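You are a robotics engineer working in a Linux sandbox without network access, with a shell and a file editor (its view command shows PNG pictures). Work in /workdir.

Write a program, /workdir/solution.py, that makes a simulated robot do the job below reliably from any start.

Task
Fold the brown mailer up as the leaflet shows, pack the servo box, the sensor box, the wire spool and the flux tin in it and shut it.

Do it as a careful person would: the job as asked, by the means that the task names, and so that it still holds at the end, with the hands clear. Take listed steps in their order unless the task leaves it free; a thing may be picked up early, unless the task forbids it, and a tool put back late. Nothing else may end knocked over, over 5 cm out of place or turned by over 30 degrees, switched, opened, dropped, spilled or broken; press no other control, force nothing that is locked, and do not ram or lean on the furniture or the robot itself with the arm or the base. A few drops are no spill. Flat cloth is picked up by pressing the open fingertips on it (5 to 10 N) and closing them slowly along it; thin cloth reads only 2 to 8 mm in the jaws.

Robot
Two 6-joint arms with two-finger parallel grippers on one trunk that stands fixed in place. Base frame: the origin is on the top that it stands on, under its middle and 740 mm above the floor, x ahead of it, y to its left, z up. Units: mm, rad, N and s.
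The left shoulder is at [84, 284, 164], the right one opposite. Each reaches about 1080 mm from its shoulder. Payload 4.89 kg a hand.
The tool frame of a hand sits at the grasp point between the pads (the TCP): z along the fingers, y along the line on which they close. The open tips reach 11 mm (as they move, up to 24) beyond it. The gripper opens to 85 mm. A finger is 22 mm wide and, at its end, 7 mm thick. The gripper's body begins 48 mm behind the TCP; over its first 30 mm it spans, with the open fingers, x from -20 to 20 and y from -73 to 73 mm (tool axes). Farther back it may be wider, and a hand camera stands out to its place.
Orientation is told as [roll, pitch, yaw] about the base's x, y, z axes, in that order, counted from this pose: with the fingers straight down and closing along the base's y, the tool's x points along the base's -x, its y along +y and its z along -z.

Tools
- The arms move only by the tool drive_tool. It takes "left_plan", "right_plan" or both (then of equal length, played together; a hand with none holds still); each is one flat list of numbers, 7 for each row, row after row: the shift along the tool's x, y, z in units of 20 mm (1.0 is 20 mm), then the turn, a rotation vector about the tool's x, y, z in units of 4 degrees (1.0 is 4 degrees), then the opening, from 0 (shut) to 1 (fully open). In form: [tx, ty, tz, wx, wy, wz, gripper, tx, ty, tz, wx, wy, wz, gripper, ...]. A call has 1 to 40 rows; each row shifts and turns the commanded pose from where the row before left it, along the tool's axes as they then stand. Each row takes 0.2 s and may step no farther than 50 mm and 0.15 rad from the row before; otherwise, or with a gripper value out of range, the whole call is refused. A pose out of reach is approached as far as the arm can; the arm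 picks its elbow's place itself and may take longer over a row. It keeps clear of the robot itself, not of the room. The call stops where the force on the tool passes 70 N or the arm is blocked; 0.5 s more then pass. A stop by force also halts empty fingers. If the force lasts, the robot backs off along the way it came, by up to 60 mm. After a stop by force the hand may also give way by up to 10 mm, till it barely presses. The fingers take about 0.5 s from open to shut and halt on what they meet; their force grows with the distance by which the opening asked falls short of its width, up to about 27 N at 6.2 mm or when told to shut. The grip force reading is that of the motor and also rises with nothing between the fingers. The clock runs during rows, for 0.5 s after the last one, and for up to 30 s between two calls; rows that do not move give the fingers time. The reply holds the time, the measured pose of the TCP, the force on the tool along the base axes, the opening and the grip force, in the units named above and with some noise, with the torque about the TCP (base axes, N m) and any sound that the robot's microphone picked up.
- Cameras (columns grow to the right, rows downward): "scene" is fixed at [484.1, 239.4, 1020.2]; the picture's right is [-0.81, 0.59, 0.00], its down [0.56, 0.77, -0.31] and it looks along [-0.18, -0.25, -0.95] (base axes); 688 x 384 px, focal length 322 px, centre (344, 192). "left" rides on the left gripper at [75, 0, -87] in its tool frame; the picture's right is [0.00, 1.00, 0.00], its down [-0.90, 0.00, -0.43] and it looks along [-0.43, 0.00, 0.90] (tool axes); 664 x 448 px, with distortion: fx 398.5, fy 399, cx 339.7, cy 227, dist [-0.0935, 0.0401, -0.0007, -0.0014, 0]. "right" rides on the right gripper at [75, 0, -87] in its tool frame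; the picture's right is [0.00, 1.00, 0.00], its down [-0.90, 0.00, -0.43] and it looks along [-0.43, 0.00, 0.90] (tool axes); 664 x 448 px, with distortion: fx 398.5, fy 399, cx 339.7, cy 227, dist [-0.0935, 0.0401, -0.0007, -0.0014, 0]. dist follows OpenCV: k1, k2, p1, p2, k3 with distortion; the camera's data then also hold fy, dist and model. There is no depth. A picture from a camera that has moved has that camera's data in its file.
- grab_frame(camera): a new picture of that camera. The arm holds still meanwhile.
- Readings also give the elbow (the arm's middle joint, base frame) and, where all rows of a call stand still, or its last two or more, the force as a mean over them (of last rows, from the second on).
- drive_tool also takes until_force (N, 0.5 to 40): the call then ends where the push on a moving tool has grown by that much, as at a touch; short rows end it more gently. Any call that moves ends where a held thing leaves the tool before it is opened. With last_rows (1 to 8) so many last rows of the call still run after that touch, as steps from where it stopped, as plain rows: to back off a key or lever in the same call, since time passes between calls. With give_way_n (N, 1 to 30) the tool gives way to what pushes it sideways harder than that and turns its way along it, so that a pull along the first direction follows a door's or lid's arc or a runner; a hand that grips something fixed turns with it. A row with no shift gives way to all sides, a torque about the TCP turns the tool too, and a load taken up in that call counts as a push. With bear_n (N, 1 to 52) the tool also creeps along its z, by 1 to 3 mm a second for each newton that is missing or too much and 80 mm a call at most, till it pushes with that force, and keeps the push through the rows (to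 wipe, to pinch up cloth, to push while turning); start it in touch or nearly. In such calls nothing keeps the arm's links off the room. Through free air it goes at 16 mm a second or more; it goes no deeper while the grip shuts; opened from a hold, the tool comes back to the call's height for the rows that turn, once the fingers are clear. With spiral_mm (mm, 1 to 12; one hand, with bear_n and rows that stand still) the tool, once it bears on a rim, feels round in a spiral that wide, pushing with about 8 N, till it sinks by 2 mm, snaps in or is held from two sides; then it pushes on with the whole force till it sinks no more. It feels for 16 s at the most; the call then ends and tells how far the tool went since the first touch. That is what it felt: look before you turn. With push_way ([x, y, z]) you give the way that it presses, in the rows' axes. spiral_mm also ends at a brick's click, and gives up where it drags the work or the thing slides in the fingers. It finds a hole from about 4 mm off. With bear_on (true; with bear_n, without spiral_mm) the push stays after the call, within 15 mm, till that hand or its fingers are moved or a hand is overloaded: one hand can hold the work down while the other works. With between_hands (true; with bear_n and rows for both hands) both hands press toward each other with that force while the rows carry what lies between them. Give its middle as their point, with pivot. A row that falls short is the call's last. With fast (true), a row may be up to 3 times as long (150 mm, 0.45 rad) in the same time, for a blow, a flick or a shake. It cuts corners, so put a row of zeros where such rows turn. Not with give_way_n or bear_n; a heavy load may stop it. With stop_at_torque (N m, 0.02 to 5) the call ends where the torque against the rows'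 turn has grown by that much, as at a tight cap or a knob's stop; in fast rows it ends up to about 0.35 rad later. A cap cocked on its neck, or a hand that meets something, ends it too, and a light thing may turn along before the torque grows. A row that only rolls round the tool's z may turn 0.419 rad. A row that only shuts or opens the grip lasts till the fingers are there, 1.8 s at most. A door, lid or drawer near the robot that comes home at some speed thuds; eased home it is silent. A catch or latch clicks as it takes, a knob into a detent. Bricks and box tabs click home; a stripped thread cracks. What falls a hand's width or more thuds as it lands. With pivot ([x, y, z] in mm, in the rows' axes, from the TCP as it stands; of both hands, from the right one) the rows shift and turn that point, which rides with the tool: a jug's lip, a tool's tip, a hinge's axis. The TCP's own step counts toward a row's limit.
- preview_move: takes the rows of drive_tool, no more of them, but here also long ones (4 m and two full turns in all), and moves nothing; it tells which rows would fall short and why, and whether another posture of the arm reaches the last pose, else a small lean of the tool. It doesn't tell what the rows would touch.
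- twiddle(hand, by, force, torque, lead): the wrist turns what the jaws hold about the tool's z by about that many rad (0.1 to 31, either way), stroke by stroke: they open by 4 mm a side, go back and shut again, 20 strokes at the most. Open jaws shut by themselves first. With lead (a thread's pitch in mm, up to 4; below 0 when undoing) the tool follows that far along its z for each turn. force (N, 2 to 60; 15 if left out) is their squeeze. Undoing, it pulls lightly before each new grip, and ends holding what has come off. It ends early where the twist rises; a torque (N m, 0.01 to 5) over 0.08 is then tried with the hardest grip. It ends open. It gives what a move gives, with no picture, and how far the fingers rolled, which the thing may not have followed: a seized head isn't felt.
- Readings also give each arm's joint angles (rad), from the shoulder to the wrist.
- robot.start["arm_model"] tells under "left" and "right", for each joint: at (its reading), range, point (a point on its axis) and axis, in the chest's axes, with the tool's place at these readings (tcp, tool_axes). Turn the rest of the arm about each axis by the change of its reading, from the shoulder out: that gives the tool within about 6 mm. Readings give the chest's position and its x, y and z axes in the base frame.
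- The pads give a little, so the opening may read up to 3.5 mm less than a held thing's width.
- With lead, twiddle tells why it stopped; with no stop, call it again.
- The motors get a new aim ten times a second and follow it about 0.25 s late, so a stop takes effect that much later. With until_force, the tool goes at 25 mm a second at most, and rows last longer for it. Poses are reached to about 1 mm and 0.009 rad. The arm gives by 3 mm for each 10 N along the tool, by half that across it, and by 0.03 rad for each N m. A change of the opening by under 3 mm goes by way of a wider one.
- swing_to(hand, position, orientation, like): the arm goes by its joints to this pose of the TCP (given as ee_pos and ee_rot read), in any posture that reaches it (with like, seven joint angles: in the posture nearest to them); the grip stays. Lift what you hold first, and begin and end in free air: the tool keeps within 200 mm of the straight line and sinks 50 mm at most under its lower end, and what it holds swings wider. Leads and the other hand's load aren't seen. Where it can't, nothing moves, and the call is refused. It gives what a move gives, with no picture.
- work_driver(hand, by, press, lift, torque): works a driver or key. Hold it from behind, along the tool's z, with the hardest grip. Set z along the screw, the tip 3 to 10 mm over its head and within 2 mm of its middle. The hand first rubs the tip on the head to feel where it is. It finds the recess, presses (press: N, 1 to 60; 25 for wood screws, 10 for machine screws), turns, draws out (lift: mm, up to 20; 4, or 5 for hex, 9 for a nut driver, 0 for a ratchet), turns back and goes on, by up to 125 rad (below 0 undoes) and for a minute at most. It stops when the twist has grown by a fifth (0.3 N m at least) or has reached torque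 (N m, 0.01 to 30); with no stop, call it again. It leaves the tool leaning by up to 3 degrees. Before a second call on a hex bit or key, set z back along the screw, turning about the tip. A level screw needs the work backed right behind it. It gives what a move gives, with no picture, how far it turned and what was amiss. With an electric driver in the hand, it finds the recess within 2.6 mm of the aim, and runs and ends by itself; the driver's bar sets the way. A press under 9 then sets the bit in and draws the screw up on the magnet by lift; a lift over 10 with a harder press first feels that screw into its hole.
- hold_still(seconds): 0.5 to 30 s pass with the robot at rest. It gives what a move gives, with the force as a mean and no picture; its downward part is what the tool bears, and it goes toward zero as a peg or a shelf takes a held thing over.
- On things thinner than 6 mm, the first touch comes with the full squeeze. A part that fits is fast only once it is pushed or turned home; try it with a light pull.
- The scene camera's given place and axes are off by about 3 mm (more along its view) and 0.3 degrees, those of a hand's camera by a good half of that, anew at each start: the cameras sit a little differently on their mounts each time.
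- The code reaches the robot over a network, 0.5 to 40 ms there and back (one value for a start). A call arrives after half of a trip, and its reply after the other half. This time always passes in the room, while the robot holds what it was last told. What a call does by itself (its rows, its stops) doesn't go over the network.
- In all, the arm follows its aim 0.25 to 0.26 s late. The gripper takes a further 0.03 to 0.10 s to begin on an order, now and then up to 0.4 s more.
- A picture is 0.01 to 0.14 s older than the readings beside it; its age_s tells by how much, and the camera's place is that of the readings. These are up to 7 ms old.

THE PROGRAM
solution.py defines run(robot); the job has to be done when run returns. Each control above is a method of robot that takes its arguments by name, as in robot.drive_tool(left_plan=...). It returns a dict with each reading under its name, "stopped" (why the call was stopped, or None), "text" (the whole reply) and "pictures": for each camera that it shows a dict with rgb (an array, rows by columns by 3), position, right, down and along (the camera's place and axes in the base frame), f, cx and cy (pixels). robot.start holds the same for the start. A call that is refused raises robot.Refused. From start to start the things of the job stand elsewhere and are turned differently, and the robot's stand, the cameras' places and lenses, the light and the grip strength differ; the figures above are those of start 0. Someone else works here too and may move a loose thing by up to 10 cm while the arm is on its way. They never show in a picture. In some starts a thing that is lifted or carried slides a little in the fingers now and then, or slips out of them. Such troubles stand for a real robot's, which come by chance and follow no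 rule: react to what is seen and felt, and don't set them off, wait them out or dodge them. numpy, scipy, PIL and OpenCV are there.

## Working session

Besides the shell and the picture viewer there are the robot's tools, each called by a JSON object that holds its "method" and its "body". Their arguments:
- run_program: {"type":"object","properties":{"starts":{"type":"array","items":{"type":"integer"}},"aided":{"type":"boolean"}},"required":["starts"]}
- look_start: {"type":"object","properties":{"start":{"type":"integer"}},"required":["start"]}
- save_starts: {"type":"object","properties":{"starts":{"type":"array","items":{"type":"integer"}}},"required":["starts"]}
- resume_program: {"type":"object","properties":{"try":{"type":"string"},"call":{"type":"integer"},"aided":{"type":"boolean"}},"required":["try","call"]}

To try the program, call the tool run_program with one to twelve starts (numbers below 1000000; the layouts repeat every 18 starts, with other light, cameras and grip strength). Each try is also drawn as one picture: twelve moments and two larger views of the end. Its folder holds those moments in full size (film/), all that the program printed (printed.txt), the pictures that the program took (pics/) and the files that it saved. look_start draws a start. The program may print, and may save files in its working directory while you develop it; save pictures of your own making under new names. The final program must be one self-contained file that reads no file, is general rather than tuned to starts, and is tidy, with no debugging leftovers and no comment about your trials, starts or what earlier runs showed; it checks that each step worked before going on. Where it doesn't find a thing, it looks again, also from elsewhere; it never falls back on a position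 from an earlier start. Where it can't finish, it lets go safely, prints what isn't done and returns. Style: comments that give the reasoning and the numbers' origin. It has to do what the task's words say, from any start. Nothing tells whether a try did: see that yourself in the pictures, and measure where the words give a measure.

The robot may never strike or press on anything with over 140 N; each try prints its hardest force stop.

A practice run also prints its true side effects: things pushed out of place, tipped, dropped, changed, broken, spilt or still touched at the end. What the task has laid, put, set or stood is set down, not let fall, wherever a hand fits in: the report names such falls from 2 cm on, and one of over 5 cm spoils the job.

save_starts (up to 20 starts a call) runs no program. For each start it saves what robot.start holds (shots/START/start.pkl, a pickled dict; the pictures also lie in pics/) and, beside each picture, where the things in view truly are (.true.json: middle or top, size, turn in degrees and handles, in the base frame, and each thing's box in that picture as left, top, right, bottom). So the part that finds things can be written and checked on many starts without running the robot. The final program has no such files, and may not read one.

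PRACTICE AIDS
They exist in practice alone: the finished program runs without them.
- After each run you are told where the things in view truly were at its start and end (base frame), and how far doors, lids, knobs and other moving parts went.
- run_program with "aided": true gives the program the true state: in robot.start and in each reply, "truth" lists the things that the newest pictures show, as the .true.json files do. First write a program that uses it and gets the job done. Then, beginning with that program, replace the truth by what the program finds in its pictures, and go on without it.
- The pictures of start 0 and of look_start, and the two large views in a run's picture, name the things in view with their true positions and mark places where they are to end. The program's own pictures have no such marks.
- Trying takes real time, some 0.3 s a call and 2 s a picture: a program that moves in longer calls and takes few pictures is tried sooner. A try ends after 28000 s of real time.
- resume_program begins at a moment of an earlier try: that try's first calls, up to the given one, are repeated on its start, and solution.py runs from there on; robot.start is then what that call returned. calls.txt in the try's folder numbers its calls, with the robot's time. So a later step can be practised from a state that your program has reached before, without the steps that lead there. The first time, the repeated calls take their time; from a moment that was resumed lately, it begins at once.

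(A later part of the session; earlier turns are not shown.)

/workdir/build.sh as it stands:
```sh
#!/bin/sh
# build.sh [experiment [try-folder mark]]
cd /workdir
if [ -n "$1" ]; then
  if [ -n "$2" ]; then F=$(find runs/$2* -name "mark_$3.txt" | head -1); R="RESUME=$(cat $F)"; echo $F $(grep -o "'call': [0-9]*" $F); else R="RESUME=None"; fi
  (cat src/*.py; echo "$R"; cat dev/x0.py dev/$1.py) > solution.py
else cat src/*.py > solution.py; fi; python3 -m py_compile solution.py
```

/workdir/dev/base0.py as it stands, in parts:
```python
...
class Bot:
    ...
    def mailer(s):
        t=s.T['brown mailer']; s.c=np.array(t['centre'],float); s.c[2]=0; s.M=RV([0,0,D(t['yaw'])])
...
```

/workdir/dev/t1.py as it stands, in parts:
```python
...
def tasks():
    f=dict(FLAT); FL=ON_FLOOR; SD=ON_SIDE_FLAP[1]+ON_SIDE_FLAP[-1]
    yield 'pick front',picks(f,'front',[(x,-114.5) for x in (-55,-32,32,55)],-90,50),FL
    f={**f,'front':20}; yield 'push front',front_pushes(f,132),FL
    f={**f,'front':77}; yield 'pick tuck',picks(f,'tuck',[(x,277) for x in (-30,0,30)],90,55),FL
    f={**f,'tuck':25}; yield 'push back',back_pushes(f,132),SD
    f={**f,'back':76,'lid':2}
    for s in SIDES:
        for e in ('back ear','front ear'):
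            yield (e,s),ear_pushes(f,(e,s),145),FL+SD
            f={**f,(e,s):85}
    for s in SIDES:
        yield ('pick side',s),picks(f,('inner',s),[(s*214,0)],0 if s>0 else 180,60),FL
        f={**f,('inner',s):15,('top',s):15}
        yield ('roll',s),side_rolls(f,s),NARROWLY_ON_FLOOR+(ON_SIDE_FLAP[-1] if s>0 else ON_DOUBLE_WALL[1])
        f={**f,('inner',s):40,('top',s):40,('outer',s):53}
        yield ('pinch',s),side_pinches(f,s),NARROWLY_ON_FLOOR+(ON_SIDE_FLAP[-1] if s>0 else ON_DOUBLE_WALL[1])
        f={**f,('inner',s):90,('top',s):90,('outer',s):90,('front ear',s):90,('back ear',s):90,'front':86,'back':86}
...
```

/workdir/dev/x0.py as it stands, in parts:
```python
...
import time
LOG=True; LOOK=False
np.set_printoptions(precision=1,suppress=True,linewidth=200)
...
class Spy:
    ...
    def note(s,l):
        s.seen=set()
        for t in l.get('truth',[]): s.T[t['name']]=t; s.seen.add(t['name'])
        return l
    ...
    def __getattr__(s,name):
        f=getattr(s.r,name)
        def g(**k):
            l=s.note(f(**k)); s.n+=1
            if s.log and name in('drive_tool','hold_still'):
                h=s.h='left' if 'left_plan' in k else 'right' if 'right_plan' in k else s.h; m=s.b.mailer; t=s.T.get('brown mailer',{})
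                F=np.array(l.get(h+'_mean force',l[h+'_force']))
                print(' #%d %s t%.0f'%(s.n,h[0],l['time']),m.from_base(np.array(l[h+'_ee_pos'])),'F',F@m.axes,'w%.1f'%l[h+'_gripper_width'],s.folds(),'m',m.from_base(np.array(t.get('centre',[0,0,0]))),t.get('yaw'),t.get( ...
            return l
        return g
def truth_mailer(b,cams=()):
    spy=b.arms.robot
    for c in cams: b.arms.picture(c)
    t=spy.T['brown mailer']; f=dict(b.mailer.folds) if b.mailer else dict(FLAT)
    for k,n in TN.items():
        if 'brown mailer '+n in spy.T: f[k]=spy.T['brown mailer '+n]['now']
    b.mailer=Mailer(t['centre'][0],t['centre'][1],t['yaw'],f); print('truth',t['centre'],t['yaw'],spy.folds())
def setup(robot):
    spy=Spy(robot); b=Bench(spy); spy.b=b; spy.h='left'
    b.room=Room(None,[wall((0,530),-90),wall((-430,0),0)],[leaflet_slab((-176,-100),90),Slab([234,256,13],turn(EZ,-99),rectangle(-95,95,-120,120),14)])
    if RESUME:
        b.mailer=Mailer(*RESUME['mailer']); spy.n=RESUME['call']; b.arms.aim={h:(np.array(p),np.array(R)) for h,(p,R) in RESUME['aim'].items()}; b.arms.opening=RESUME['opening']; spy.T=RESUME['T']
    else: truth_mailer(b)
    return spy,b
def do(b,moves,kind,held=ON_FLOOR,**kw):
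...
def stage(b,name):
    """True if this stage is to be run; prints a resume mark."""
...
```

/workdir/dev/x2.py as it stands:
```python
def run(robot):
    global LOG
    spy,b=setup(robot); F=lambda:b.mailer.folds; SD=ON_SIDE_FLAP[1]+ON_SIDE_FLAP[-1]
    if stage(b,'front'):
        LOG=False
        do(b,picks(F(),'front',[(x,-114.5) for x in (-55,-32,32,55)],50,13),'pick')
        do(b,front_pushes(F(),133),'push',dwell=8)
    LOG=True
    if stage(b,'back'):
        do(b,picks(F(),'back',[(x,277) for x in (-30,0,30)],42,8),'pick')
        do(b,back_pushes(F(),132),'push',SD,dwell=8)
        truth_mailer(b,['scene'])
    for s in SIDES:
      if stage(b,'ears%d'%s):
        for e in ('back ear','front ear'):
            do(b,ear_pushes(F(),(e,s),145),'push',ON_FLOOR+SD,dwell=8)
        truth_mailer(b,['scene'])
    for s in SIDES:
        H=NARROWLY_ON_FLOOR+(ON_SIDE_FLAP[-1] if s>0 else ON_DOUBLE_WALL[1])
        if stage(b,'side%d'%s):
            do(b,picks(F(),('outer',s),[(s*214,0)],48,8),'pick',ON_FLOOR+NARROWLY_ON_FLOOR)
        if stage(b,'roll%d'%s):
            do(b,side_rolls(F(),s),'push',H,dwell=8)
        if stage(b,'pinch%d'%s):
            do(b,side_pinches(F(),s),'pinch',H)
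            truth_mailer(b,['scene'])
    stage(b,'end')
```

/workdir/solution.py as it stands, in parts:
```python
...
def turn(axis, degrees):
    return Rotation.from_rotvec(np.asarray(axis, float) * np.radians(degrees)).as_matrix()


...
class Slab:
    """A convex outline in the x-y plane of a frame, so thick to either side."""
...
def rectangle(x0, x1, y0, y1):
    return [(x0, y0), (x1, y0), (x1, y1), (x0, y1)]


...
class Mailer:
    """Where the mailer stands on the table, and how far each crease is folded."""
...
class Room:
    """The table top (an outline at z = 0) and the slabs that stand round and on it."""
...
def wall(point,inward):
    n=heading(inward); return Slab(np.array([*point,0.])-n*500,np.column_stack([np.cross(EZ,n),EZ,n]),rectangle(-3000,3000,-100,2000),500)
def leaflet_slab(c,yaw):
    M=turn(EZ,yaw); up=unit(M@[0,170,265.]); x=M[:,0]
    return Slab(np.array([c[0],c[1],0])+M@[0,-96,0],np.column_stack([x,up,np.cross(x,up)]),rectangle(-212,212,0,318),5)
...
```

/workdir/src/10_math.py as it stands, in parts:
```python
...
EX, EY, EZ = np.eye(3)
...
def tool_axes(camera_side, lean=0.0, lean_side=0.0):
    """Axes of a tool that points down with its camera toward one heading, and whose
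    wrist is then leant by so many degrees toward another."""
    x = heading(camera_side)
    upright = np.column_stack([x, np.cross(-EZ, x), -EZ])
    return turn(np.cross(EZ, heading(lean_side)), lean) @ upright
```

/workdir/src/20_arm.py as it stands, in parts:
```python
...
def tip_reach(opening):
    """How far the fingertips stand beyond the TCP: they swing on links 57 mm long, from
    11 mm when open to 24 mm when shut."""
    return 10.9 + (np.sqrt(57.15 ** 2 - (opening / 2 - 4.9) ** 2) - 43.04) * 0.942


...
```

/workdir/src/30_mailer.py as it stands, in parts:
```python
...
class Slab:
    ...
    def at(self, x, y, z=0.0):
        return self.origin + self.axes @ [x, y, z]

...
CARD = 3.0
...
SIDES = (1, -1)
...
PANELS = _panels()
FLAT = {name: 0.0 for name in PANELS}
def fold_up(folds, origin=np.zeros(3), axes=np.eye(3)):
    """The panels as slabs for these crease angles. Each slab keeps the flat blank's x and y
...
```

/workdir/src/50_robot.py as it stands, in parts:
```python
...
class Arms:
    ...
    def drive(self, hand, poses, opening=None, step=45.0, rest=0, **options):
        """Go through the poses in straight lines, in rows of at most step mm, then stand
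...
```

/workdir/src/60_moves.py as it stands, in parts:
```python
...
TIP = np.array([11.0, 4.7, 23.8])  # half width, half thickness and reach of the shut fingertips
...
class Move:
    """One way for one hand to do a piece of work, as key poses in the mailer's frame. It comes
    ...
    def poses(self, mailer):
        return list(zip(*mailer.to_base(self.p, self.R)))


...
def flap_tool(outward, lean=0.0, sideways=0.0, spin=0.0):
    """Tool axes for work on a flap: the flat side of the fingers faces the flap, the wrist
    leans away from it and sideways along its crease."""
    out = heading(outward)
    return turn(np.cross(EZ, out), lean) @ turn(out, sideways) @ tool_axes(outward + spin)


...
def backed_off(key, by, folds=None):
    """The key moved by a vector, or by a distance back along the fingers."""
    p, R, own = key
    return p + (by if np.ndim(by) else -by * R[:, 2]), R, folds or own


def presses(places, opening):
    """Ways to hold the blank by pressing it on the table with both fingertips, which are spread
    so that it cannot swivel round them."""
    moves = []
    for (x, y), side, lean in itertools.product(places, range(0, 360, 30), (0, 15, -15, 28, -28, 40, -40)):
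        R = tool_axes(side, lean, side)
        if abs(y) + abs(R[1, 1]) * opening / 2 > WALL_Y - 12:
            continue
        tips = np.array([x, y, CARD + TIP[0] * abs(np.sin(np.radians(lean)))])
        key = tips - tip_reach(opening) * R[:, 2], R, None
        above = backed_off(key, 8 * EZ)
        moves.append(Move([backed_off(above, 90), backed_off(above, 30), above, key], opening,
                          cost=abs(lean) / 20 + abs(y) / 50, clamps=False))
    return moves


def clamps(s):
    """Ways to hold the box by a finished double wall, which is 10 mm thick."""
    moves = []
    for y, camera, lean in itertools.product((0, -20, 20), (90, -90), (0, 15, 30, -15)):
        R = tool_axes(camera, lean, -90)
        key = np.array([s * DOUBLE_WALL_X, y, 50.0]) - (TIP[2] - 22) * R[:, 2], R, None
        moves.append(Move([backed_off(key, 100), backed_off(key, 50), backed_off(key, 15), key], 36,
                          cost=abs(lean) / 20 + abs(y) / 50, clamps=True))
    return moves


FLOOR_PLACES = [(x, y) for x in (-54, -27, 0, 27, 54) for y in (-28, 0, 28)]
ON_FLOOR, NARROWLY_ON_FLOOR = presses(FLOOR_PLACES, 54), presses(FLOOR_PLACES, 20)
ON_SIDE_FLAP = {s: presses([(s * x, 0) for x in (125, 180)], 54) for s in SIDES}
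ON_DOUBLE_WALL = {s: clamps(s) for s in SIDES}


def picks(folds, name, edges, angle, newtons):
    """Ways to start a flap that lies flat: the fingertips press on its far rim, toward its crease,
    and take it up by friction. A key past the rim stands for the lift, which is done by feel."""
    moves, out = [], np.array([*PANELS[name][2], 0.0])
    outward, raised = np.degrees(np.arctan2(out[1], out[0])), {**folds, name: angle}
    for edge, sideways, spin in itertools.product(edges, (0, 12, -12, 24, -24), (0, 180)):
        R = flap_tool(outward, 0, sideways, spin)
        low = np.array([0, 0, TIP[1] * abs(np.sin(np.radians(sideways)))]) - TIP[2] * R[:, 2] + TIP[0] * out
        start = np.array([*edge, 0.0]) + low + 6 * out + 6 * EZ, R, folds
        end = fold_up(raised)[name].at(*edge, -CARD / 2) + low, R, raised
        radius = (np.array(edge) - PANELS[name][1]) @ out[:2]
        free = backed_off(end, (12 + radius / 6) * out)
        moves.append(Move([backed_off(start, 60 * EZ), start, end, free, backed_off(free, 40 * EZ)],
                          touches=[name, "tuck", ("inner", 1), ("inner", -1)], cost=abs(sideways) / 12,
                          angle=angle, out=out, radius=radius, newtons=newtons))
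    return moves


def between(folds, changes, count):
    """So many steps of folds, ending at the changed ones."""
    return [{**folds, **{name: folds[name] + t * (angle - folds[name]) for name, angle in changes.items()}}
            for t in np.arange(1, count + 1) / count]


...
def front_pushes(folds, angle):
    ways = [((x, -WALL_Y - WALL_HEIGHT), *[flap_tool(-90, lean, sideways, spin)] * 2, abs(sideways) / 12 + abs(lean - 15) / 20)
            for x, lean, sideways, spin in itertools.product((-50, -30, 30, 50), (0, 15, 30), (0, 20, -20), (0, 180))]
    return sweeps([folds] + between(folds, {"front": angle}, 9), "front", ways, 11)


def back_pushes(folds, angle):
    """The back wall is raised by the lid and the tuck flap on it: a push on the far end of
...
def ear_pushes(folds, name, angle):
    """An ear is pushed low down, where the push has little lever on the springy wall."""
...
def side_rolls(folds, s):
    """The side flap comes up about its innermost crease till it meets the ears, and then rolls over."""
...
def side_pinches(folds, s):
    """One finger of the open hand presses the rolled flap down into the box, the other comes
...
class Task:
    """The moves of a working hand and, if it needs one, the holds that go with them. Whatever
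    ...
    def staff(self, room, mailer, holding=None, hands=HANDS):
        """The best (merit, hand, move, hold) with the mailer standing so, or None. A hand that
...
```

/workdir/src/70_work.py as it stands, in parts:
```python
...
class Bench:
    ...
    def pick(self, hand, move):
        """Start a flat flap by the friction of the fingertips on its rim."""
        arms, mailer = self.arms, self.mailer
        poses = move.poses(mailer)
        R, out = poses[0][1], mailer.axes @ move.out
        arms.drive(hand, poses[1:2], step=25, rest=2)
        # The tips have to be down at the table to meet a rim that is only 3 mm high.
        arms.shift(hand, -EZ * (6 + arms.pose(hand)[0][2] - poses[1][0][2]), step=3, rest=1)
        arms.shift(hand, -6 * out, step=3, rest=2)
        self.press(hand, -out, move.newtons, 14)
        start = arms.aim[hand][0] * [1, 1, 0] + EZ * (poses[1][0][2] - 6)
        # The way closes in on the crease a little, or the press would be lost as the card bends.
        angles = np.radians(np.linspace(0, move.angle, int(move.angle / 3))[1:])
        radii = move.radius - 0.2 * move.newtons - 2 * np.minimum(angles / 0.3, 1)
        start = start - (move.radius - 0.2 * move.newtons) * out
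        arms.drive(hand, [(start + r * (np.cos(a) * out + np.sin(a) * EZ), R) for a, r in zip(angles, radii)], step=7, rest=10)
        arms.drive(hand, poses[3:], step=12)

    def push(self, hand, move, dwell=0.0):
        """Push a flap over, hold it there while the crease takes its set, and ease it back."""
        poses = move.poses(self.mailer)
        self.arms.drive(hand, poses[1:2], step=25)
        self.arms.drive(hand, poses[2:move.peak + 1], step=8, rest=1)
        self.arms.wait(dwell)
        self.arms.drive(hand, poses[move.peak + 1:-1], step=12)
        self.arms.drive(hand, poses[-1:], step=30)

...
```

{"method": "resume_program", "body": {"try": "runs/018_start2", "call": 39, "aided": true}}

```text
start 2: the program crashed; ended at 127 s after 18 calls; force stops 0; side effects: mailer is still touched; picture: runs/019_start2/film.png
truly, at the start (base frame, mm): brown mailer middle [323.0, -148.0, 2.0], turned 96.0 degrees; servo box middle [182.0, 310.0, 17.0], turned -95.0 degrees; brown mailer inside top [319.0, -149.0, 3.0], turned 96.0 degrees; sensor box middle [282.0, 203.0, 17.0], turned -105.0 degrees; wire spool middle [168.0, 221.0, 17.0], turned -99.0 degrees; flux tin middle [296.0, 292.0, 17.0], turned -79.0 degrees; packing board middle [234.0, 256.0, 4.0], turned -99.0 degrees; brown mailer right front ear middle [395.0, -26.0, 2.0], turned to -0.0 degrees (shut 90.0, open 0.0); brown mailer front wall middle [408.0, -140.0, 2.0], turned to -0.0 degrees (shut 90.0, open 0.0); brown mailer left front ear middle [418.0, -254.0, 2.0], turned to -0.0 degrees (shut 90.0, open 0.0); brown mailer right outer wall middle [311.0, -26.0, 2.0], turned to -0.0 degrees (shut 90.0, open 0.0); brown mailer right wall top middle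 [308.0, 6.0, 2.0], turned to 0.0 degrees (shut 90.0, open 0.0); brown mailer right inner wall middle [305.0, 38.0, 2.0], turned to 0.0 degrees (shut 90.0, open 0.0); brown mailer left outer wall middle [335.0, -270.0, 2.0], turned to -0.0 degrees (shut 90.0, open 0.0); brown mailer left wall top middle [338.0, -302.0, 2.0], turned to 0.0 degrees (shut 90.0, open 0.0); brown mailer right back ear middle [228.0, -42.0, 2.0], turned to 0.0 degrees (shut 90.0, open 0.0)
truly, at the end (base frame, mm): brown mailer middle [322.0, -150.0, 2.0], turned 96.0 degrees; servo box middle [182.0, 310.0, 17.0], turned -95.0 degrees; sensor box middle [282.0, 203.0, 17.0], turned -105.0 degrees; wire spool middle [168.0, 221.0, 17.0], turned -99.0 degrees; flux tin middle [296.0, 292.0, 17.0], turned -79.0 degrees; brown mailer left outer wall middle [336.0, -272.0, 2.0], turned to 0.0 degrees (shut 90.0, open 0.0); brown mailer front wall middle [385.0, -143.0, 30.0], turned to 78.2 degrees (shut 90.0, open 0.0); brown mailer left front ear middle [397.0, -258.0, 29.0], turned to 0.0 degrees (shut 90.0, open 0.0); brown mailer left wall top middle [339.0, -304.0, 2.0], turned to -0.0 degrees (shut 90.0, open 0.0); brown mailer back wall middle [237.0, -159.0, 2.0], turned to 1.0 degrees (shut 90.0, open 0.0); brown mailer left back ear middle [251.0, -273.0, 2.0], turned to 0.0 degrees (shut 90.0, open 0.0); brown mailer left inner wall middle [342.0, -336.0, 2.0], turned to -0.0 degrees (shut 90.0, open 0.0); brown mailer right outer wall middle [309.0, -28.0, 2.0], turned to 0.1 degrees (shut 90.0, open 0.0); brown mailer left lid wing middle [164.0, -271.0, 2.0], turned to -0.0 degrees (shut 90.0, open 0.0); brown mailer lid middle [154.0, -168.0, 2.0], turned to -1.5 degrees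 (shut 90.0, open 0.0); brown mailer right front ear middle [372.0, -29.0, 29.0], turned to -0.0 degrees (shut 90.0, open 0.0)
truly, parts that move: brown mailer right front ear turns from 90 (shut) to 0 (open) degrees: -0 at the start, -0 to -0 on the way, -0 at the end; brown mailer front wall turns from 90 (shut) to 0 (open) degrees: -0 at the start, -0 to 133 on the way, 78.2 at the end; brown mailer left front ear turns from 90 (shut) to 0 (open) degrees: -0 at the start, -0 to -0 on the way, 0 at the end; brown mailer right outer wall turns from 90 (shut) to 0 (open) degrees: -0 at the start, -0 to 0.1 on the way, 0.1 at the end; brown mailer right wall top turns from 90 (shut) to 0 (open) degrees: 0 at the start, 0 to 0 on the way, -0 at the end; brown mailer right inner wall turns from 90 (shut) to 0 (open) degrees: 0 at the start, 0 to 0 on the way, -0 at the end; brown mailer left outer wall turns from 90 (shut) to 0 (open) degrees: -0 at the start, -0 to -0 on the way, 0 at the end; brown mailer left wall top turns from 90 (shut) to 0 (open) degrees: 0 at the start, 0 to 0 on the way, -0 at the end
== STAGE back 39
task 30 30 497 0.2s 0.6s (np.float64(-1.0), 'right', array([  4.9, 232.3, 172.3]), array([-20.8,   0. , -97.8]), (array([-54.,   0.,  23.]), array([   0.,    0., -100.])))
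truth [321.0, -149.0, 2.0] 96.0 front=78
 #49 r t111 [  4.1 292.7  30.7] F [ 0.5 -0.  -0. ] w0.0 front=78 m [0. 0. 2.] 96.0 0  
 #50 r t112 [  4.9 292.7  24.8] F [-0.2  0.3  0.4] w0.0 front=78 m [0. 0. 2.] 96.0 0  
 #51 r t114 [  5.2 287.   24.2] F [1.1 5.7 1.9] w0.0 front=78 m [0. 0. 2.] 96.0 0  
 #52 r t115 [  5.2 286.9  24.2] F [1.  5.2 2. ] w0.0 front=78 m [0. 0. 2.] 96.0 0  
 #53 r t116 [  5.2 286.9  24.2] F [0.6 4.9 0.4] w0.0 front=78 m [0. 0. 2.] 96.0 0  
 #54 r t117 [  4.7 286.7  24.3] F [2.3 7.4 0.5] w0.0 front=78 m [0. 0. 2.] 96.0 0  
 #55 r t125 [  5.2 227.  171.9] F [ 0.2 -0.1 -0. ] w0.0 front=78 back=1 tuck=0 m [-1.1 -0.9  2. ] 96.0 0  
 #56 r t127 [  3.9 279.  215. ] F [0.4 0.2 0. ] w0.0 front=78 back=1 lid=-1 tuck?=0 m [-1.1 -0.9  2. ] 96.0 0  
truth [322.0, -150.0, 2.0] 96.0 front=78 back=1 lid=-1 tuck?=0
task 36 0 0 0.1s 0.0s None
Traceback (most recent call last):
  File "solution.py", line 992, in run
    do(b,back_pushes(F(),132),'push',SD,dwell=8)
    ~~^^^^^^^^^^^^^^^^^^^^^^^^^^^^^^^^^^^^^^^^^^
  File "solution.py", line 968, in do
    hand,move=b.prepare(task); truth_mailer(b,[hand] if LOOK else []); spy.log=LOG
              ~~~~~~~~~^^^^^^
  File "solution.py", line 868, in prepare
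    raise Trouble("the hands cannot get at the mailer")
<run_path>.Trouble: the hands cannot get at the mailer
```

```bash
cd /workdir; grep -a "lid turns\|back wall turns\|tuck flap turns" -r runs/019_start2/*.txt | head; ls runs/019_start2; python3 - <<'E'
s=open('/workdir/dev/x0.py').read()
s=s.replace("        def g(**k):\n            l=s.note(f(**k)); s.n+=1\n","""        def g(**k):
            key=[x for x in k if x.endswith('_plan')]
            if s.log and SPLIT and key and len(k[key[0]])>7*SPLIT:
                P=k[key[0]]
                for i in range(0,len(P),7*SPLIT):
                    l=g(**{**k,key[0]:P[i:i+7*SPLIT]})
                    if l['stopped']: break
                return l
            l=s.note(f(**k)); s.n+=1
""").replace("LOG=True; LOOK=False","LOG=True; LOOK=False; SPLIT=0")
open('/workdir/dev/x0.py','w').write(s)
E
cat > dev/x3.py <<'E'
def run(robot):
    global LOG,SPLIT
    spy,b=setup(robot); F=lambda:b.mailer.folds; SD=ON_SIDE_FLAP[1]+ON_SIDE_FLAP[-1]
    stage(b,'back'); SPLIT=1
    do(b,picks(F(),'back',[(x,277) for x in (-30,0,30)],42,8),'pick')
E
./build.sh x3 018 back
```

```text
calls.txt
film
film.png
pics
printed.txt
solution.py
runs/018_start2/mark_back.txt 'call': 39
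```

{"method": "resume_program", "body": {"try": "runs/018_start2", "call": 39, "aided": true}}

```text
start 2: the program ran to its end; ended at 158 s after 75 calls; force stops 0; side effects: mailer is still touched; picture: runs/020_start2/film.png
truly, at the start (base frame, mm): brown mailer middle [323.0, -148.0, 2.0], turned 96.0 degrees; servo box middle [182.0, 310.0, 17.0], turned -95.0 degrees; brown mailer inside top [319.0, -149.0, 3.0], turned 96.0 degrees; sensor box middle [282.0, 203.0, 17.0], turned -105.0 degrees; wire spool middle [168.0, 221.0, 17.0], turned -99.0 degrees; flux tin middle [296.0, 292.0, 17.0], turned -79.0 degrees; packing board middle [234.0, 256.0, 4.0], turned -99.0 degrees; brown mailer right front ear middle [395.0, -26.0, 2.0], turned to -0.0 degrees (shut 90.0, open 0.0); brown mailer front wall middle [408.0, -140.0, 2.0], turned to -0.0 degrees (shut 90.0, open 0.0); brown mailer left front ear middle [418.0, -254.0, 2.0], turned to -0.0 degrees (shut 90.0, open 0.0); brown mailer right outer wall middle [311.0, -26.0, 2.0], turned to -0.0 degrees (shut 90.0, open 0.0); brown mailer right wall top middle [308.0, 6.0, 2.0], turned to 0.0 degrees (shut 90.0, open 0.0); brown mailer right inner wall middle [305.0, 38.0, 2.0], turned to 0.0 degrees (shut 90.0, open 0.0); brown mailer left outer wall middle [335.0, -270.0, 2.0], turned to -0.0 degrees (shut 90.0, open 0.0); brown mailer left wall top middle [338.0, -302.0, 2.0], turned to 0.0 degrees (shut 90.0, open 0.0); brown mailer right back ear middle [228.0, -42.0, 2.0], turned to 0.0 degrees (shut 90.0, open 0.0)
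truly, at the end (base frame, mm): brown mailer middle [323.0, -150.0, 2.0], turned 96.0 degrees; servo box middle [182.0, 310.0, 17.0], turned -95.0 degrees; brown mailer inside top [319.0, -150.0, 3.0], turned 96.0 degrees; sensor box middle [282.0, 203.0, 17.0], turned -105.0 degrees; wire spool middle [168.0, 221.0, 17.0], turned -99.0 degrees; flux tin middle [296.0, 292.0, 17.0], turned -79.0 degrees; brown mailer left outer wall middle [336.0, -272.0, 2.0], turned to 0.1 degrees (shut 90.0, open 0.0); brown mailer front wall middle [385.0, -143.0, 30.0], turned to 78.1 degrees (shut 90.0, open 0.0); brown mailer left front ear middle [397.0, -258.0, 29.0], turned to 0.0 degrees (shut 90.0, open 0.0); brown mailer left wall top middle [339.0, -304.0, 2.0], turned to -0.0 degrees (shut 90.0, open 0.0); brown mailer back wall middle [238.0, -159.0, 2.0], turned to 0.9 degrees (shut 90.0, open 0.0); brown mailer left back ear middle [251.0, -273.0, 2.0], turned to 0.0 degrees (shut 90.0, open 0.0); brown mailer left inner wall middle [343.0, -336.0, 2.0], turned to -0.0 degrees (shut 90.0, open 0.0); brown mailer right outer wall middle [310.0, -28.0, 2.0], turned to 0.2 degrees (shut 90.0, open 0.0); brown mailer left lid wing middle [164.0, -271.0, 2.0], turned to -0.0 degrees (shut 90.0, open 0.0); brown mailer lid middle [154.0, -168.0, 2.0], turned to -1.3 degrees (shut 90.0, open 0.0)
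truly, parts that move: brown mailer right front ear turns from 90 (shut) to 0 (open) degrees: -0 at the start, -0 to -0 on the way, -0 at the end; brown mailer front wall turns from 90 (shut) to 0 (open) degrees: -0 at the start, -0 to 78.2 on the way, 78.1 at the end; brown mailer left front ear turns from 90 (shut) to 0 (open) degrees: -0 at the start, -0 to -0 on the way, 0 at the end; brown mailer right outer wall turns from 90 (shut) to 0 (open) degrees: -0 at the start, -0 to 0.2 on the way, 0.2 at the end; brown mailer right wall top turns from 90 (shut) to 0 (open) degrees: 0 at the start, 0 to 0 on the way, -0 at the end; brown mailer right inner wall turns from 90 (shut) to 0 (open) degrees: 0 at the start, 0 to 0 on the way, -0 at the end; brown mailer left outer wall turns from 90 (shut) to 0 (open) degrees: -0 at the start, -0 to 0.1 on the way, 0.1 at the end; brown mailer left wall top turns from 90 (shut) to 0 (open) degrees: 0 at the start, 0 to 0 on the way, -0 at the end
9.2 158. ] F [ 0.4 -0.6  0. ] w0.0 front=78 back=0 lid=-1 m [-1.2 -1.9  2. ] 96.0 0  
 #92 r t142 [  3.9 234.5 162.4] F [0.4 0.2 0.6] w0.0 front=78 back=0 lid=-1 m [-1.2 -1.9  2. ] 96.0 0  
 #93 r t143 [  4.7 231.1 166.9] F [ 0.4 -0.4  0.4] w0.0 front=78 back=0 lid=-1 m [-1.2 -1.9  2. ] 96.0 0  
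 #94 r t144 [  4.6 227.3 171.7] F [-0.1  0.1 -0.4] w0.0 front=78 back=0 lid=-1 m [-1.2 -1.9  2. ] 96.0 0  
 #95 r t144 [  4.6 227.3 171.6] F [ 0.3 -0.  -0.2] w0.0 front=78 back=0 lid=-1 m [-1.2 -1.9  2. ] 96.0 0  
 #96 r t145 [  4.6 227.3 171.6] F [ 0.1 -0.3  0.1] w0.0 front=78 back=0 lid=-1 m [-1.2 -1.9  2. ] 96.0 0  
 #97 r t146 [  4.6 227.3 171.6] F [ 0.3 -0.4  0. ] w0.0 front=78 back=0 lid=-1 m [-1.2 -1.9  2. ] 96.0 0  
 #98 r t146 [  4.6 227.3 171.6] F [-0.4  0.1 -0.1] w0.0 front=78 back=0 lid=-1 m [-1.2 -1.9  2. ] 96.0 0  
 #99 r t147 [  4.7 227.3 171.6] F [ 0.1 -0.1 -0.2] w0.0 front=78 back=0 lid=-1 m [-1.2 -1.9  2. ] 96.0 0  
 #100 r t148 [  4.6 227.3 171.6] F [ 0.2 -0.1 -0.2] w0.0 front=78 back=0 lid=-1 m [-1.2 -1.9  2. ] 96.0 0  
 #101 r t149 [  4.6 227.3 171.6] F [0.2 0.1 0.1] w0.0 front=78 back=0 lid=-1 m [-1.2 -1.9  2. ] 96.0 0  
 #102 r t150 [  4.7 227.3 171.6] F [0.  0.1 0.1] w0.0 front=78 back=0 lid=-1 m [-1.2 -1.9  2. ] 96.0 0  
 #103 r t150 [  4.6 227.3 171.6] F [-0.1 -0.   0. ] w0.0 front=78 back=0 lid=-1 m [-1.2 -1.9  2. ] 96.0 0  
 #104 r t151 [  4.6 227.3 171.6] F [-0.1 -0.2 -0. ] w0.0 front=78 back=0 lid=-1 m [-1.2 -1.9  2. ] 96.0 0  
 #105 r t152 [  5.2 236.6 172.7] F [ 0.8  0.1 -0.3] w0.0 front=78 back=0 lid=-1 m [-1.2 -1.9  2. ] 96.0 0  
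 #106 r t153 [  4.4 247.7 173. ] F [-0.5 -0.4 -1.1] w0.0 front=78 back=0 lid=-1 m [-1.2 -1.9  2. ] 96.0 0  
 #107 r t153 [  5.3 258.3 172.4] F [-0.1  0.1 -0.5] w0.0 front=78 back=0 lid=-1 m [-1.2 -1.9  2. ] 96.0 0  
 #108 r t154 [  5.2 268.6 173.6] F [-0.8  0.5 -0.7] w0.0 front=78 back=0 lid=-1 m [-1.2 -1.9  2. ] 96.0 0  
 #109 r t155 [  4.6 279.8 174. ] F [-0.4 -0.3  0.1] w0.0 front=78 back=0 lid=-1 m [-1.2 -1.9  2. ] 96.0 0  
 #110 r t156 [  5.6 279.8 183.8] F [ 0.7 -0.5  0.1] w0.0 front=78 back=0 lid=-1 m [-1.2 -1.9  2. ] 96.0 0  
 #111 r t156 [  5.3 278.8 193.9] F [ 1.  -0.  -0.1] w0.0 front=78 back=0 lid=-1 m [-1.2 -1.9  2. ] 96.0 0  
 #112 r t157 [  4.7 277.9 202.8] F [-0.1 -0.4 -0.4] w0.0 front=78 back=0 lid=-1 m [-1.2 -1.9  2. ] 96.0 0  
 #113 r t158 [  4.  278.8 213. ] F [ 0.5 -1.  -0.5] w0.0 front=78 back=0 lid=-1 m [-1.2 -1.9  2. ] 96.0 0  
truth [323.0, -150.0, 2.0] 96.0 front=78 back=0 lid=-1
```

```bash
cd /workdir; cut -c1-120 runs/020_start2/printed.txt | sed -n 8,36p
```

```text
 #53 r t113 [  5.9 291.8  31.4] F [-0.  -0.1 -0.3] w0.0 front=78 m [0. 0. 2.] 96.0 0  
 #54 r t114 [  5.3 290.9  29.2] F [-0.2  0.1  0.3] w0.0 front=78 m [0. 0. 2.] 96.0 0  
 #55 r t114 [  4.5 292.   26.9] F [-0.5  0.6  0. ] w0.0 front=78 m [0. 0. 2.] 96.0 0  
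 #56 r t115 [  3.8 292.9  24.3] F [-1.4  1.1  3. ] w0.0 front=78 m [0. 0. 2.] 96.0 0  
 #57 r t116 [  3.8 292.8  24.3] F [-0.8  0.9  2.5] w0.0 front=78 m [0. 0. 2.] 96.0 0  
 #58 r t117 [  4.8 291.   24.3] F [-0.7 -0.6  1.7] w0.0 front=78 m [0. 0. 2.] 96.0 0  
 #59 r t118 [  4.8 288.7  24.1] F [-0.2 -0.8  0.7] w0.0 front=78 m [0. 0. 2.] 96.0 0  
 #60 r t118 [  4.7 286.8  24.3] F [-0.   0.6 -0.4] w0.0 front=78 m [0. 0. 2.] 96.0 0  
 #61 r t119 [  4.6 286.8  24.3] F [0.  1.3 0.2] w0.0 front=78 m [0. 0. 2.] 96.0 0  
 #62 r t120 [  4.6 286.7  24.3] F [-0.2  1.5  0.2] w0.0 front=78 m [0. 0. 2.] 96.0 0  
 #63 r t120 [  4.6 286.6  24.3] F [0.2 5.8 0.3] w0.0 front=78 m [0. 0. 2.] 96.0 0  
 #64 r t121 [  4.6 286.6  24.3] F [0.2 5.4 0.6] w0.0 front=78 m [0. 0. 2.] 96.0 0  
 #65 r t122 [  4.6 286.6  24.3] F [0.5 5.  0.5] w0.0 front=78 m [0. 0. 2.] 96.0 0  
 #66 r t123 [  4.9 286.3  24.3] F [-1.4  7.3  0.2] w0.0 front=78 m [-0.1 -1.   2. ] 96.0 0  
 #67 r t123 [  5.  286.2  24.3] F [-0.5  7.3  0.7] w0.0 front=78 m [-0.1 -1.   2. ] 96.0 0  
 #68 r t124 [  4.8 286.3  24.3] F [-0.5  7.2  0.9] w0.0 front=78 m [-0.1 -1.   2. ] 96.0 0  
 #69 r t125 [  4.6 285.7  32.2] F [ 1.1  8.3 -0.2] w0.0 front=78 back=0 lid=1 m [-0.1 -1.   2. ] 96.0 0  
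 #70 r t126 [  5.4 285.   38.6] F [-0.   3.7  0.6] w0.0 front=78 back=2 lid=2 m [-0.1 -1.   2. ] 96.0 0  
 #71 r t127 [  5.3 284.7  45.1] F [-0.1  4.4 -0.1] w0.0 front=78 back=3 lid=3 m [-0.1 -1.   2. ] 96.0 0  
 #72 r t128 [  5.3 283.7  50.7] F [1.4 5.1 0. ] w0.0 front=78 back=3 lid=4 m [-0.1 -1.   2. ] 96.0 0  
 #73 r t128 [  5.5 283.2  55.8] F [0.8 3.6 0. ] w0.0 front=78 back=4 lid=4 m [-0.1 -1.   2. ] 96.0 0  
 #74 r t129 [  5.  281.7  62.7] F [-0.2  7.2  1. ] w0.0 front=78 back=5 lid=6 m [-1.1 -0.9  2. ] 96.0 0  
 #75 r t130 [  5.2 280.8  68.4] F [-0.5  3.6  0.8] w0.0 front=78 back=6 lid=6 m [-1.1 -0.9  2. ] 96.0 0  
 #76 r t130 [  5.1 278.8  74.2] F [-0.7  7.1  1.4] w0.0 front=78 back=6 lid=8 m [-1.1 -0.9  2. ] 96.0 0  
 #77 r t131 [  5.6 276.9  80.7] F [-1.7  7.   2.1] w0.0 front=78 back=6 lid=9 m [-1.2 -1.9  2. ] 96.0 0  
 #78 r t132 [  5.6 275.3  86.3] F [-0.   6.2  0.8] w0.0 front=78 back=8 lid=10 m [-1.2 -1.9  2. ] 96.0 0  
 #79 r t133 [  4.5 273.2  92.6] F [1.4 5.7 1. ] w0.0 front=78 back=8 lid=11 m [-1.2 -1.9  2. ] 96.0 0  
 #80 r t133 [  4.9 271.2  97.9] F [-2.1  4.6  1. ] w0.0 front=78 back=10 lid=11 m [-1.2 -1.9  2. ] 96.0 0  
 #81 r t134 [  4.6 269.2 103.6] F [0.3 4.5 0.6] w0.0 front=78 back=11 lid=12 m [-1.2 -1.9  2. ] 96.0 0  
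```

```bash
cd /workdir; cut -c1-120 runs/020_start2/printed.txt | sed -n 37,47p; cat runs/020_start2/calls.txt | sed -n 66,72p | cut -c1-200
```

```text
 #82 r t135 [  4.6 266.8 109.4] F [-0.7  3.1 -0.5] w0.0 front=78 back=12 lid=12 m [-1.2 -1.9  2. ] 96.0 0  
 #83 r t136 [  4.8 262.6 115.7] F [-0.6  0.2  0.2] w0.0 front=78 back=0 lid=-1 m [-1.2 -1.9  2. ] 96.0 0  
 #84 r t136 [  5.8 260.6 121.3] F [ 0.3 -0.   0.7] w0.0 front=78 back=0 lid=-1 m [-1.2 -1.9  2. ] 96.0 0  
 #85 r t137 [  6.  257.7 125.9] F [ 0.3 -0.7  0.1] w0.0 front=78 back=0 lid=-1 m [-1.2 -1.9  2. ] 96.0 0  
 #86 r t138 [  5.7 255.  131.5] F [0.2 0.7 0.1] w0.0 front=78 back=0 lid=-1 m [-1.2 -1.9  2. ] 96.0 0  
 #87 r t138 [  5.2 251.4 137.1] F [-1.   0.2  0.3] w0.0 front=78 back=0 lid=-1 m [-1.2 -1.9  2. ] 96.0 0  
 #88 r t139 [  5.4 249.2 142.6] F [ 0.4 -0.4  0.3] w0.0 front=78 back=0 lid=-1 m [-1.2 -1.9  2. ] 96.0 0  
 #89 r t140 [  4.7 245.8 147. ] F [ 0.3 -0.3 -0.7] w0.0 front=78 back=0 lid=-1 m [-1.2 -1.9  2. ] 96.0 0  
 #90 r t141 [  4.9 242.8 152.6] F [-0.1 -0.3 -0.2] w0.0 front=78 back=0 lid=-1 m [-1.2 -1.9  2. ] 96.0 0  
 #91 r t141 [  4.6 239.2 158. ] F [ 0.4 -0.6  0. ] w0.0 front=78 back=0 lid=-1 m [-1.2 -1.9  2. ] 96.0 0  
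 #92 r t142 [  3.9 234.5 162.4] F [0.4 0.2 0.6] w0.0 front=78 back=0 lid=-1 m [-1.2 -1.9  2. ] 96.0 0  
66 122.6 s drive_tool
67 123.3 s drive_tool
68 124.0 s drive_tool
69 124.8 s drive_tool
70 126.0 s drive_tool
71 126.8 s drive_tool
72 127.5 s drive_tool
```

```bash
cd /workdir; python3 - <<'E'
s=open('src/60_moves.py').read()
old=s[s.index('def picks('):s.index('def between(')]
new='''def picks(folds, names, edges, angle, newtons):
    """Ways to start a flap that lies flat: the fingertips press on its rim, toward its crease
    (or pair of creases), and take it up by friction. The lift itself is done by feel."""
    moves, out = [], np.array([*PANELS[names[-1]][2], 0.0])
    outward, raised = np.degrees(np.arctan2(out[1], out[0])), {**folds, **{n: angle / len(names) for n in names}}
    crease = np.mean([PANELS[n][1] for n in names], 0)
    for edge, sideways, spin in itertools.product(edges, (0, 12, -12, 24, -24), (0, 180)):
        R = flap_tool(outward, 0, sideways, spin)
        low = np.array([0, 0, TIP[1] * abs(np.sin(np.radians(sideways)))]) - TIP[2] * R[:, 2] + TIP[0] * out
        start = np.array([*edge, 0.0]) + low + 6 * out + 6 * EZ, R, folds
        end = fold_up(raised)[names[-1]].at(*edge, -CARD / 2) + low, R, raised
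        free = backed_off(end, 28 * out)
        moves.append(Move([backed_off(start, 60 * EZ), start, end, free, backed_off(free, 40 * EZ)], touches=names,
                          cost=abs(sideways) / 12, angle=angle, out=out, radius=(edge - crease) @ out[:2], newtons=newtons))
    return moves


'''
s=s.replace(old,new)
old=s[s.index('def presses('):s.index('def clamps(')]
new='''def presses(name, xs, ys, opening):
    """Ways to hold the blank by pressing a panel on the table with both fingertips, which are
    spread so that it cannot swivel round them."""
    moves, panel = [], fold_up(FLAT)[name]
    for x, y, side, lean in itertools.product(xs, ys, range(0, 360, 30), (0, 15, -15, 28, -28, 40, -40)):
        R = tool_axes(side, lean, side)
        tips = np.array([x, y, CARD + TIP[0] * abs(np.sin(np.radians(lean)))])
        both = tips[:2] + np.outer(SIDES, R[:2, 1]) * opening / 2
        if (both @ panel.normals.T - panel.offsets).max() < -12:
            key = tips - tip_reach(opening) * R[:, 2], R, None
            above = backed_off(key, 8 * EZ)
            moves.append(Move([backed_off(above, 90), backed_off(above, 30), above, key], opening,
                              cost=abs(lean) / 20, clamps=False))
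    return moves


'''
s=s.replace(old,new)
old=s[s.index('FLOOR_PLACES ='):s.index('ON_DOUBLE_WALL =')]
new='''ON_FLOOR, NARROWLY_ON_FLOOR = (presses("floor", (-54, -27, 0, 27, 54), (-28, 0, 28), opening) for opening in (54, 20))
ON_LID = presses("lid", (-30, 0, 30), (150, 175), 54)
ON_OUTER = {s: presses(("outer", s), (s * 116, s * 130), (-12, 0, 12), 54) for s in SIDES}
ON_SIDE_FLAP = {s: presses(("outer", s), (s * 125,), (0,), 54) + presses(("inner", s), (s * 185,), (0,), 54) for s in SIDES}
'''
s=s.replace(old,new); open('src/60_moves.py','w').write(s)
s=open('src/70_work.py').read()
old=s[s.index('        start = arms.aim[hand][0] * [1, 1, 0] + EZ'):s.index('    def push(')]
new='''        start = arms.aim[hand][0] * [1, 1, 0] + EZ * (poses[1][0][2] - 6)
        radius = move.radius - 0.3 * move.newtons
        arc = [(start + radius * ((np.cos(a) - 1) * out + np.sin(a) * EZ), R)
               for a in np.radians(np.linspace(0, move.angle, int(move.angle / 3))[1:])]
        arms.drive(hand, arc, rest=15)
        arms.drive(hand, poses[3:], step=12)

'''
s=s.replace(old,new); open('src/70_work.py','w').write(s)
s=open('dev/x2.py').read()
s=s.replace("picks(F(),'front',","picks(F(),['front'],")
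s=s.replace("picks(F(),'back',[(x,277) for x in (-30,0,30)],42,8),'pick')","picks(F(),['tuck'],[(x,277) for x in (-30,0,30)],55,12),'pick',ON_LID)")
s=s.replace("picks(F(),('outer',s),[(s*214,0)],48,8),'pick',ON_FLOOR+NARROWLY_ON_FLOOR)","picks(F(),[('top',s),('inner',s)],[(s*214,y) for y in (0,-10,10)],60,10),'pick',ON_OUTER[s])")
open('dev/x2.py','w').write(s)
s=open('dev/t1.py').read()
s=s.replace("picks(f,'front',[(x,-114.5) for x in (-55,-32,32,55)],-90,50)","picks(f,['front'],[(x,-114.5) for x in (-55,-32,32,55)],50,13)")
s=s.replace("picks(f,'tuck',[(x,277) for x in (-30,0,30)],90,55),FL","picks(f,['tuck'],[(x,277) for x in (-30,0,30)],55,12),ON_LID")
s=s.replace("picks(f,('inner',s),[(s*214,0)],0 if s>0 else 180,60),FL","picks(f,[('top',s),('inner',s)],[(s*214,y) for y in (0,-10,10)],60,10),ON_OUTER[s]")
open('dev/t1.py','w').write(s)
E
./build.sh x2 018 back; python3 dev/t1.py
```

```text
runs/018_start2/mark_back.txt 'call': 39
pick front 40 40 772 ['0.0l', '0.0l', '0.0l', '0.0r'] 2.5s
push front 72 72 255 ['-0.0l', '-0.0r', '-0.0l', '-0.0r'] 2.3s
pick tuck 30 30 452 ['-1.8r', None, '-4.1r', '-7.2r'] 1.0s
push back 36 36 30 ['-3.3r', None, None, None] 1.4s
('back ear', 1) 104 21 231 ['-1.8l', '-2.4l', None, '-2.2l'] 1.3s
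('front ear', 1) 104 61 200 ['-1.2l', '-1.2l', None, '-1.2l'] 2.0s
('back ear', -1) 104 21 183 ['-2.5r', '-5.8r', '-2.2l', None] 1.1s
('front ear', -1) 104 61 152 ['-1.2r', '-1.8r', '-1.2l', '-7.5r'] 2.0s
('pick side', 1) 30 30 36 ['-10.1l', None, None, '-10.1l'] 0.2s
('roll', 1) 32 28 111 ['-1.6l', None, None, '-0.8l'] 1.5s
('pinch', 1) 16 10 167 ['-2.5l', '-2.4l', None, '-2.9l'] 1.1s
('pick side', -1) 30 28 24 [None, None, None, None] 0.2s
('roll', -1) 32 20 18 ['-1.4r', '-1.4r', '-1.4r', None] 0.9s
('pinch', -1) 16 5 33 ['-5.7r', '-5.0r', '-5.7r', '-4.1r'] 0.8s
```

```bash
cd /workdir; cat > dev/t1.py <<'E'
import sys; sys.path[:0]=['/workdir','/workdir/dev']
from solution import *
room=Room(None,[wall((0,530),-90),wall((-430,0),0)],[leaflet_slab((-176,-100),90),Slab([234,256,13],turn(EZ,-99),rectangle(-95,95,-120,120),14)])
def tasks():
    f=dict(FLAT); FL=ON_FLOOR; SD=ON_SIDE_FLAP[1]+ON_SIDE_FLAP[-1]
    for s in SIDES:
        yield ('pick side',s),picks(f,[('top',s),('inner',s)],[(s*214,y) for y in (0,-10,10)],60,10),ON_OUTER[s]
        f={**f,('inner',s):15,('top',s):15}
    yield 'pick tuck',picks(f,['tuck'],[(x,277) for x in (-30,0,30)],55,12),ON_LID
    f={**f,'tuck':25}
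    yield 'pick front',picks(f,['front'],[(x,-114.5) for x in (-55,-32,32,55)],50,13),FL
    f={**f,'front':20}; yield 'push front',front_pushes(f,132),FL
    f={**f,'front':77}; yield 'push back',back_pushes(f,132),SD
    f={**f,'back':76,'lid':2}
    for s in SIDES:
        for e in ('back ear','front ear'):
            yield (e,s),ear_pushes(f,(e,s),145),FL+SD
            f={**f,(e,s):85}
    for s in SIDES:
        yield ('roll',s),side_rolls(f,s),NARROWLY_ON_FLOOR+(ON_SIDE_FLAP[-1] if s>0 else ON_DOUBLE_WALL[1])
        f={**f,('inner',s):40,('top',s):40,('outer',s):53}
        yield ('pinch',s),side_pinches(f,s),NARROWLY_ON_FLOOR+(ON_SIDE_FLAP[-1] if s>0 else ON_DOUBLE_WALL[1])
        f={**f,('inner',s):90,('top',s):90,('outer',s):90,('front ear',s):90,('back ear',s):90,'front':86,'back':86}
if __name__=='__main__':
  for n,mv,on in tasks():
    t0=time.time(); T=Task(mv,on); out=[]
    for m in (Mailer(323,-148,96),Mailer(300,-60,90),Mailer(250,-60,135),Mailer(250,-60,45),Mailer(300,-60,0),Mailer(300,-60,180),Mailer(300,-60,-90)):
        st=T.staff(room,m); out.append(st and '%.1f%s'%(st[0],st[1][0]))
    print(n,len(mv),len(T.moves),len(getattr(T,'holds',[])),out,'%.1fs'%(time.time()-t0))
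E
sed -i 's/ON_SIDE_FLAP = .*/ON_SIDE_FLAP = {s: presses(("outer", s), (s * 125,), (0,), 54) for s in SIDES}/' src/60_moves.py; ./build.sh x2; python3 dev/t1.py
```

```text
('pick side', 1) 30 30 78 ['-1.8l', None, None, '-1.8l', '-1.8l', None, '-2.4r'] 0.7s
('pick side', -1) 30 30 78 ['-1.8r', '-2.4r', '-1.8r', '-3.8r', None, '-1.8l', None] 0.7s
pick tuck 30 30 452 ['-1.8r', None, '-4.1r', '-7.2r', None, '-1.8r', '-0.8l'] 2.4s
pick front 40 40 770 ['0.0l', '0.0l', '0.0l', '0.0r', '0.0r', '0.0l', '0.0l'] 5.2s
push front 72 72 255 ['-0.0l', '-0.0r', '-0.0l', '-0.0r', '-0.0r', '-0.0l', '-0.0r'] 5.5s
push back 36 36 0 [None, None, None, None, None, None, None] 1.4s
('back ear', 1) 104 7 158 ['-1.8l', '-2.4l', None, '-2.2l', '-1.6l', None, '-4.5r'] 1.6s
('front ear', 1) 104 40 131 ['-1.2l', '-1.2l', None, '-1.2l', '-1.2l', '-2.0l', '-6.3r'] 2.6s
('back ear', -1) 104 7 112 ['-4.1r', '-5.8r', '-2.2l', None, None, '-1.6l', '-1.6l'] 1.3s
('front ear', -1) 104 40 85 ['-1.2r', '-1.8r', '-1.2l', '-8.3r', '-2.1r', '-1.2l', '-5.0l'] 2.6s
('roll', 1) 32 28 75 ['-2.4l', None, None, '-3.5l', '-0.8l', None, '-3.1r'] 2.2s
('pinch', 1) 16 10 131 ['-3.2l', '-6.5l', None, '-6.5l', '-2.5l', '-2.5l', '-2.5r'] 1.9s
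('roll', -1) 32 20 18 ['-1.4r', '-1.4r', '-1.4r', None, None, '-1.4l', None] 1.4s
('pinch', -1) 16 5 33 ['-5.7r', '-5.0r', '-5.7r', '-4.1r', '-5.7l', '-5.6r', None] 1.3s
```

```bash
cd /workdir; python3 - <<'E'
s=open('src/60_moves.py').read()
old=s[s.index('ON_OUTER ='):s.index('ON_DOUBLE_WALL =')]
new='''ON_OUTER = {s: [m for opening in (20, 40) for m in presses(("outer", s), (s * 108, s * 122), (-24, -12, 0, 12), opening)] for s in SIDES}
ON_INNER = {s: presses(("inner", s), (s * 172, s * 195), (-10, 0), 54) for s in SIDES}
'''
s=s.replace(old,new); open('src/60_moves.py','w').write(s)
s=open('dev/t1.py').read()
old=s[s.index('def tasks'):s.index("if __name__")]
new='''def tasks():
    f=dict(FLAT); FL=ON_FLOOR; SD=ON_INNER[1]+ON_INNER[-1]
    yield 'pick tuck',picks(f,['tuck'],[(x,277) for x in (-30,0,30)],55,12),ON_LID
    f={**f,'tuck':25}
    yield 'pick front',picks(f,['front'],[(x,-114.5) for x in (-55,-32,32,55)],50,13),FL
    f={**f,'front':20}; yield 'push front',front_pushes(f,132),FL
    f={**f,'front':77}; yield 'push back',back_pushes(f,132),SD
    f={**f,'back':76,'lid':2}
    for s in SIDES:
        yield ('pick side',s),picks(f,[('top',s),('inner',s)],[(s*214,y) for y in (0,-10,10)],60,10),ON_OUTER[s]
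        f={**f,('inner',s):15,('top',s):15}
    for s in SIDES:
        for e in ('back ear','front ear'):
            yield (e,s),ear_pushes(f,(e,s),145),FL+ON_OUTER[-s]
            f={**f,(e,s):85}
    for s in SIDES:
        H=NARROWLY_ON_FLOOR+(ON_OUTER[-1] if s>0 else ON_DOUBLE_WALL[1])
        yield ('roll',s),side_rolls(f,s),H
        f={**f,('inner',s):40,('top',s):40,('outer',s):53}
        yield ('pinch',s),side_pinches(f,s),H
        f={**f,('inner',s):90,('top',s):90,('outer',s):90,('front ear',s):90,('back ear',s):90,'front':86,'back':86}
'''
s=s.replace(old,new); open('dev/t1.py','w').write(s)
E
./build.sh x2; python3 dev/t1.py
```

```text
pick tuck 30 30 452 ['-1.8r', None, '-4.1r', '-7.2r', None, '-1.8r', '-0.8l'] 2.4s
pick front 40 40 772 ['0.0l', '0.0l', '0.0l', '0.0r', '0.0r', '0.0l', '0.0l'] 3.9s
push front 72 72 255 ['-0.0l', '-0.0r', '-0.0l', '-0.0r', '-0.0r', '-0.0l', '-0.0r'] 5.0s
push back 36 36 38 ['-3.3r', None, None, None, None, '-3.1r', '-3.0r'] 2.5s
('pick side', 1) 30 30 233 ['-2.0l', None, '-3.0r', '-2.0l', '-2.1l', None, '-2.4r'] 0.8s
('pick side', -1) 30 30 233 ['-2.9r', '-4.3r', '-2.0r', '-3.8r', '-13.2l', '-2.0r', None] 1.0s
('back ear', 1) 104 7 415 ['-1.8l', '-2.4l', None, '-2.2l', '-1.6l', None, '-4.5r'] 2.2s
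('front ear', 1) 104 40 386 ['-1.2l', '-1.2l', None, '-1.2l', '-1.2l', '-1.4r', '-6.3r'] 3.8s
('back ear', -1) 104 7 282 ['-4.1r', '-5.8r', '-2.2l', None, None, '-1.6l', '-1.6l'] 1.8s
('front ear', -1) 104 40 253 ['-1.2r', '-1.8r', '-1.2l', '-7.5r', '-1.4r', '-1.2l', '-2.8l'] 2.9s
('roll', 1) 32 28 245 ['-0.9l', None, None, '-1.1l', '0.0l', None, '-2.3r'] 2.7s
('pinch', 1) 16 10 301 ['-1.8l', '-1.8l', None, '-3.3l', '-1.8l', '-1.8r', '-1.8r'] 1.9s
('roll', -1) 32 20 18 ['-1.4r', '-1.4r', '-1.4r', None, None, '-1.4l', None] 1.4s
('pinch', -1) 16 5 33 ['-5.7r', '-5.0r', '-5.7r', '-4.1r', '-5.7l', '-5.6r', None] 1.3s
```

```bash
cd /workdir; cat > dev/x2.py <<'E'
def run(robot):
    global LOG
    spy,b=setup(robot); F=lambda:b.mailer.folds; SD=ON_INNER[1]+ON_INNER[-1]
    if stage(b,'front'):
        LOG=False
        do(b,picks(F(),['tuck'],[(x,277) for x in (-30,0,30)],55,12),'pick',ON_LID)
        do(b,picks(F(),['front'],[(x,-114.5) for x in (-55,-32,32,55)],50,13),'pick')
        do(b,front_pushes(F(),133),'push',dwell=8)
    LOG=True
    if stage(b,'back'):
        do(b,back_pushes(F(),132),'push',SD,dwell=8)
        truth_mailer(b,['scene'])
    for s in SIDES:
        if stage(b,'side%d'%s):
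            do(b,picks(F(),[('top',s),('inner',s)],[(s*214,y) for y in (0,-10,10)],60,10),'pick',ON_OUTER[s])
    for s in SIDES:
      if stage(b,'ears%d'%s):
        for e in ('back ear','front ear'):
            do(b,ear_pushes(F(),(e,s),145),'push',ON_FLOOR+ON_OUTER[-s],dwell=8)
        truth_mailer(b,['scene'])
    for s in SIDES:
        H=NARROWLY_ON_FLOOR+(ON_OUTER[-1] if s>0 else ON_DOUBLE_WALL[1])
        if stage(b,'roll%d'%s):
            do(b,side_rolls(F(),s),'push',H,dwell=8)
        if stage(b,'pinch%d'%s):
            do(b,side_pinches(F(),s),'pinch',H)
            truth_mailer(b,['scene'])
    stage(b,'end')
E
./build.sh x2
```

```text
(no output)
```

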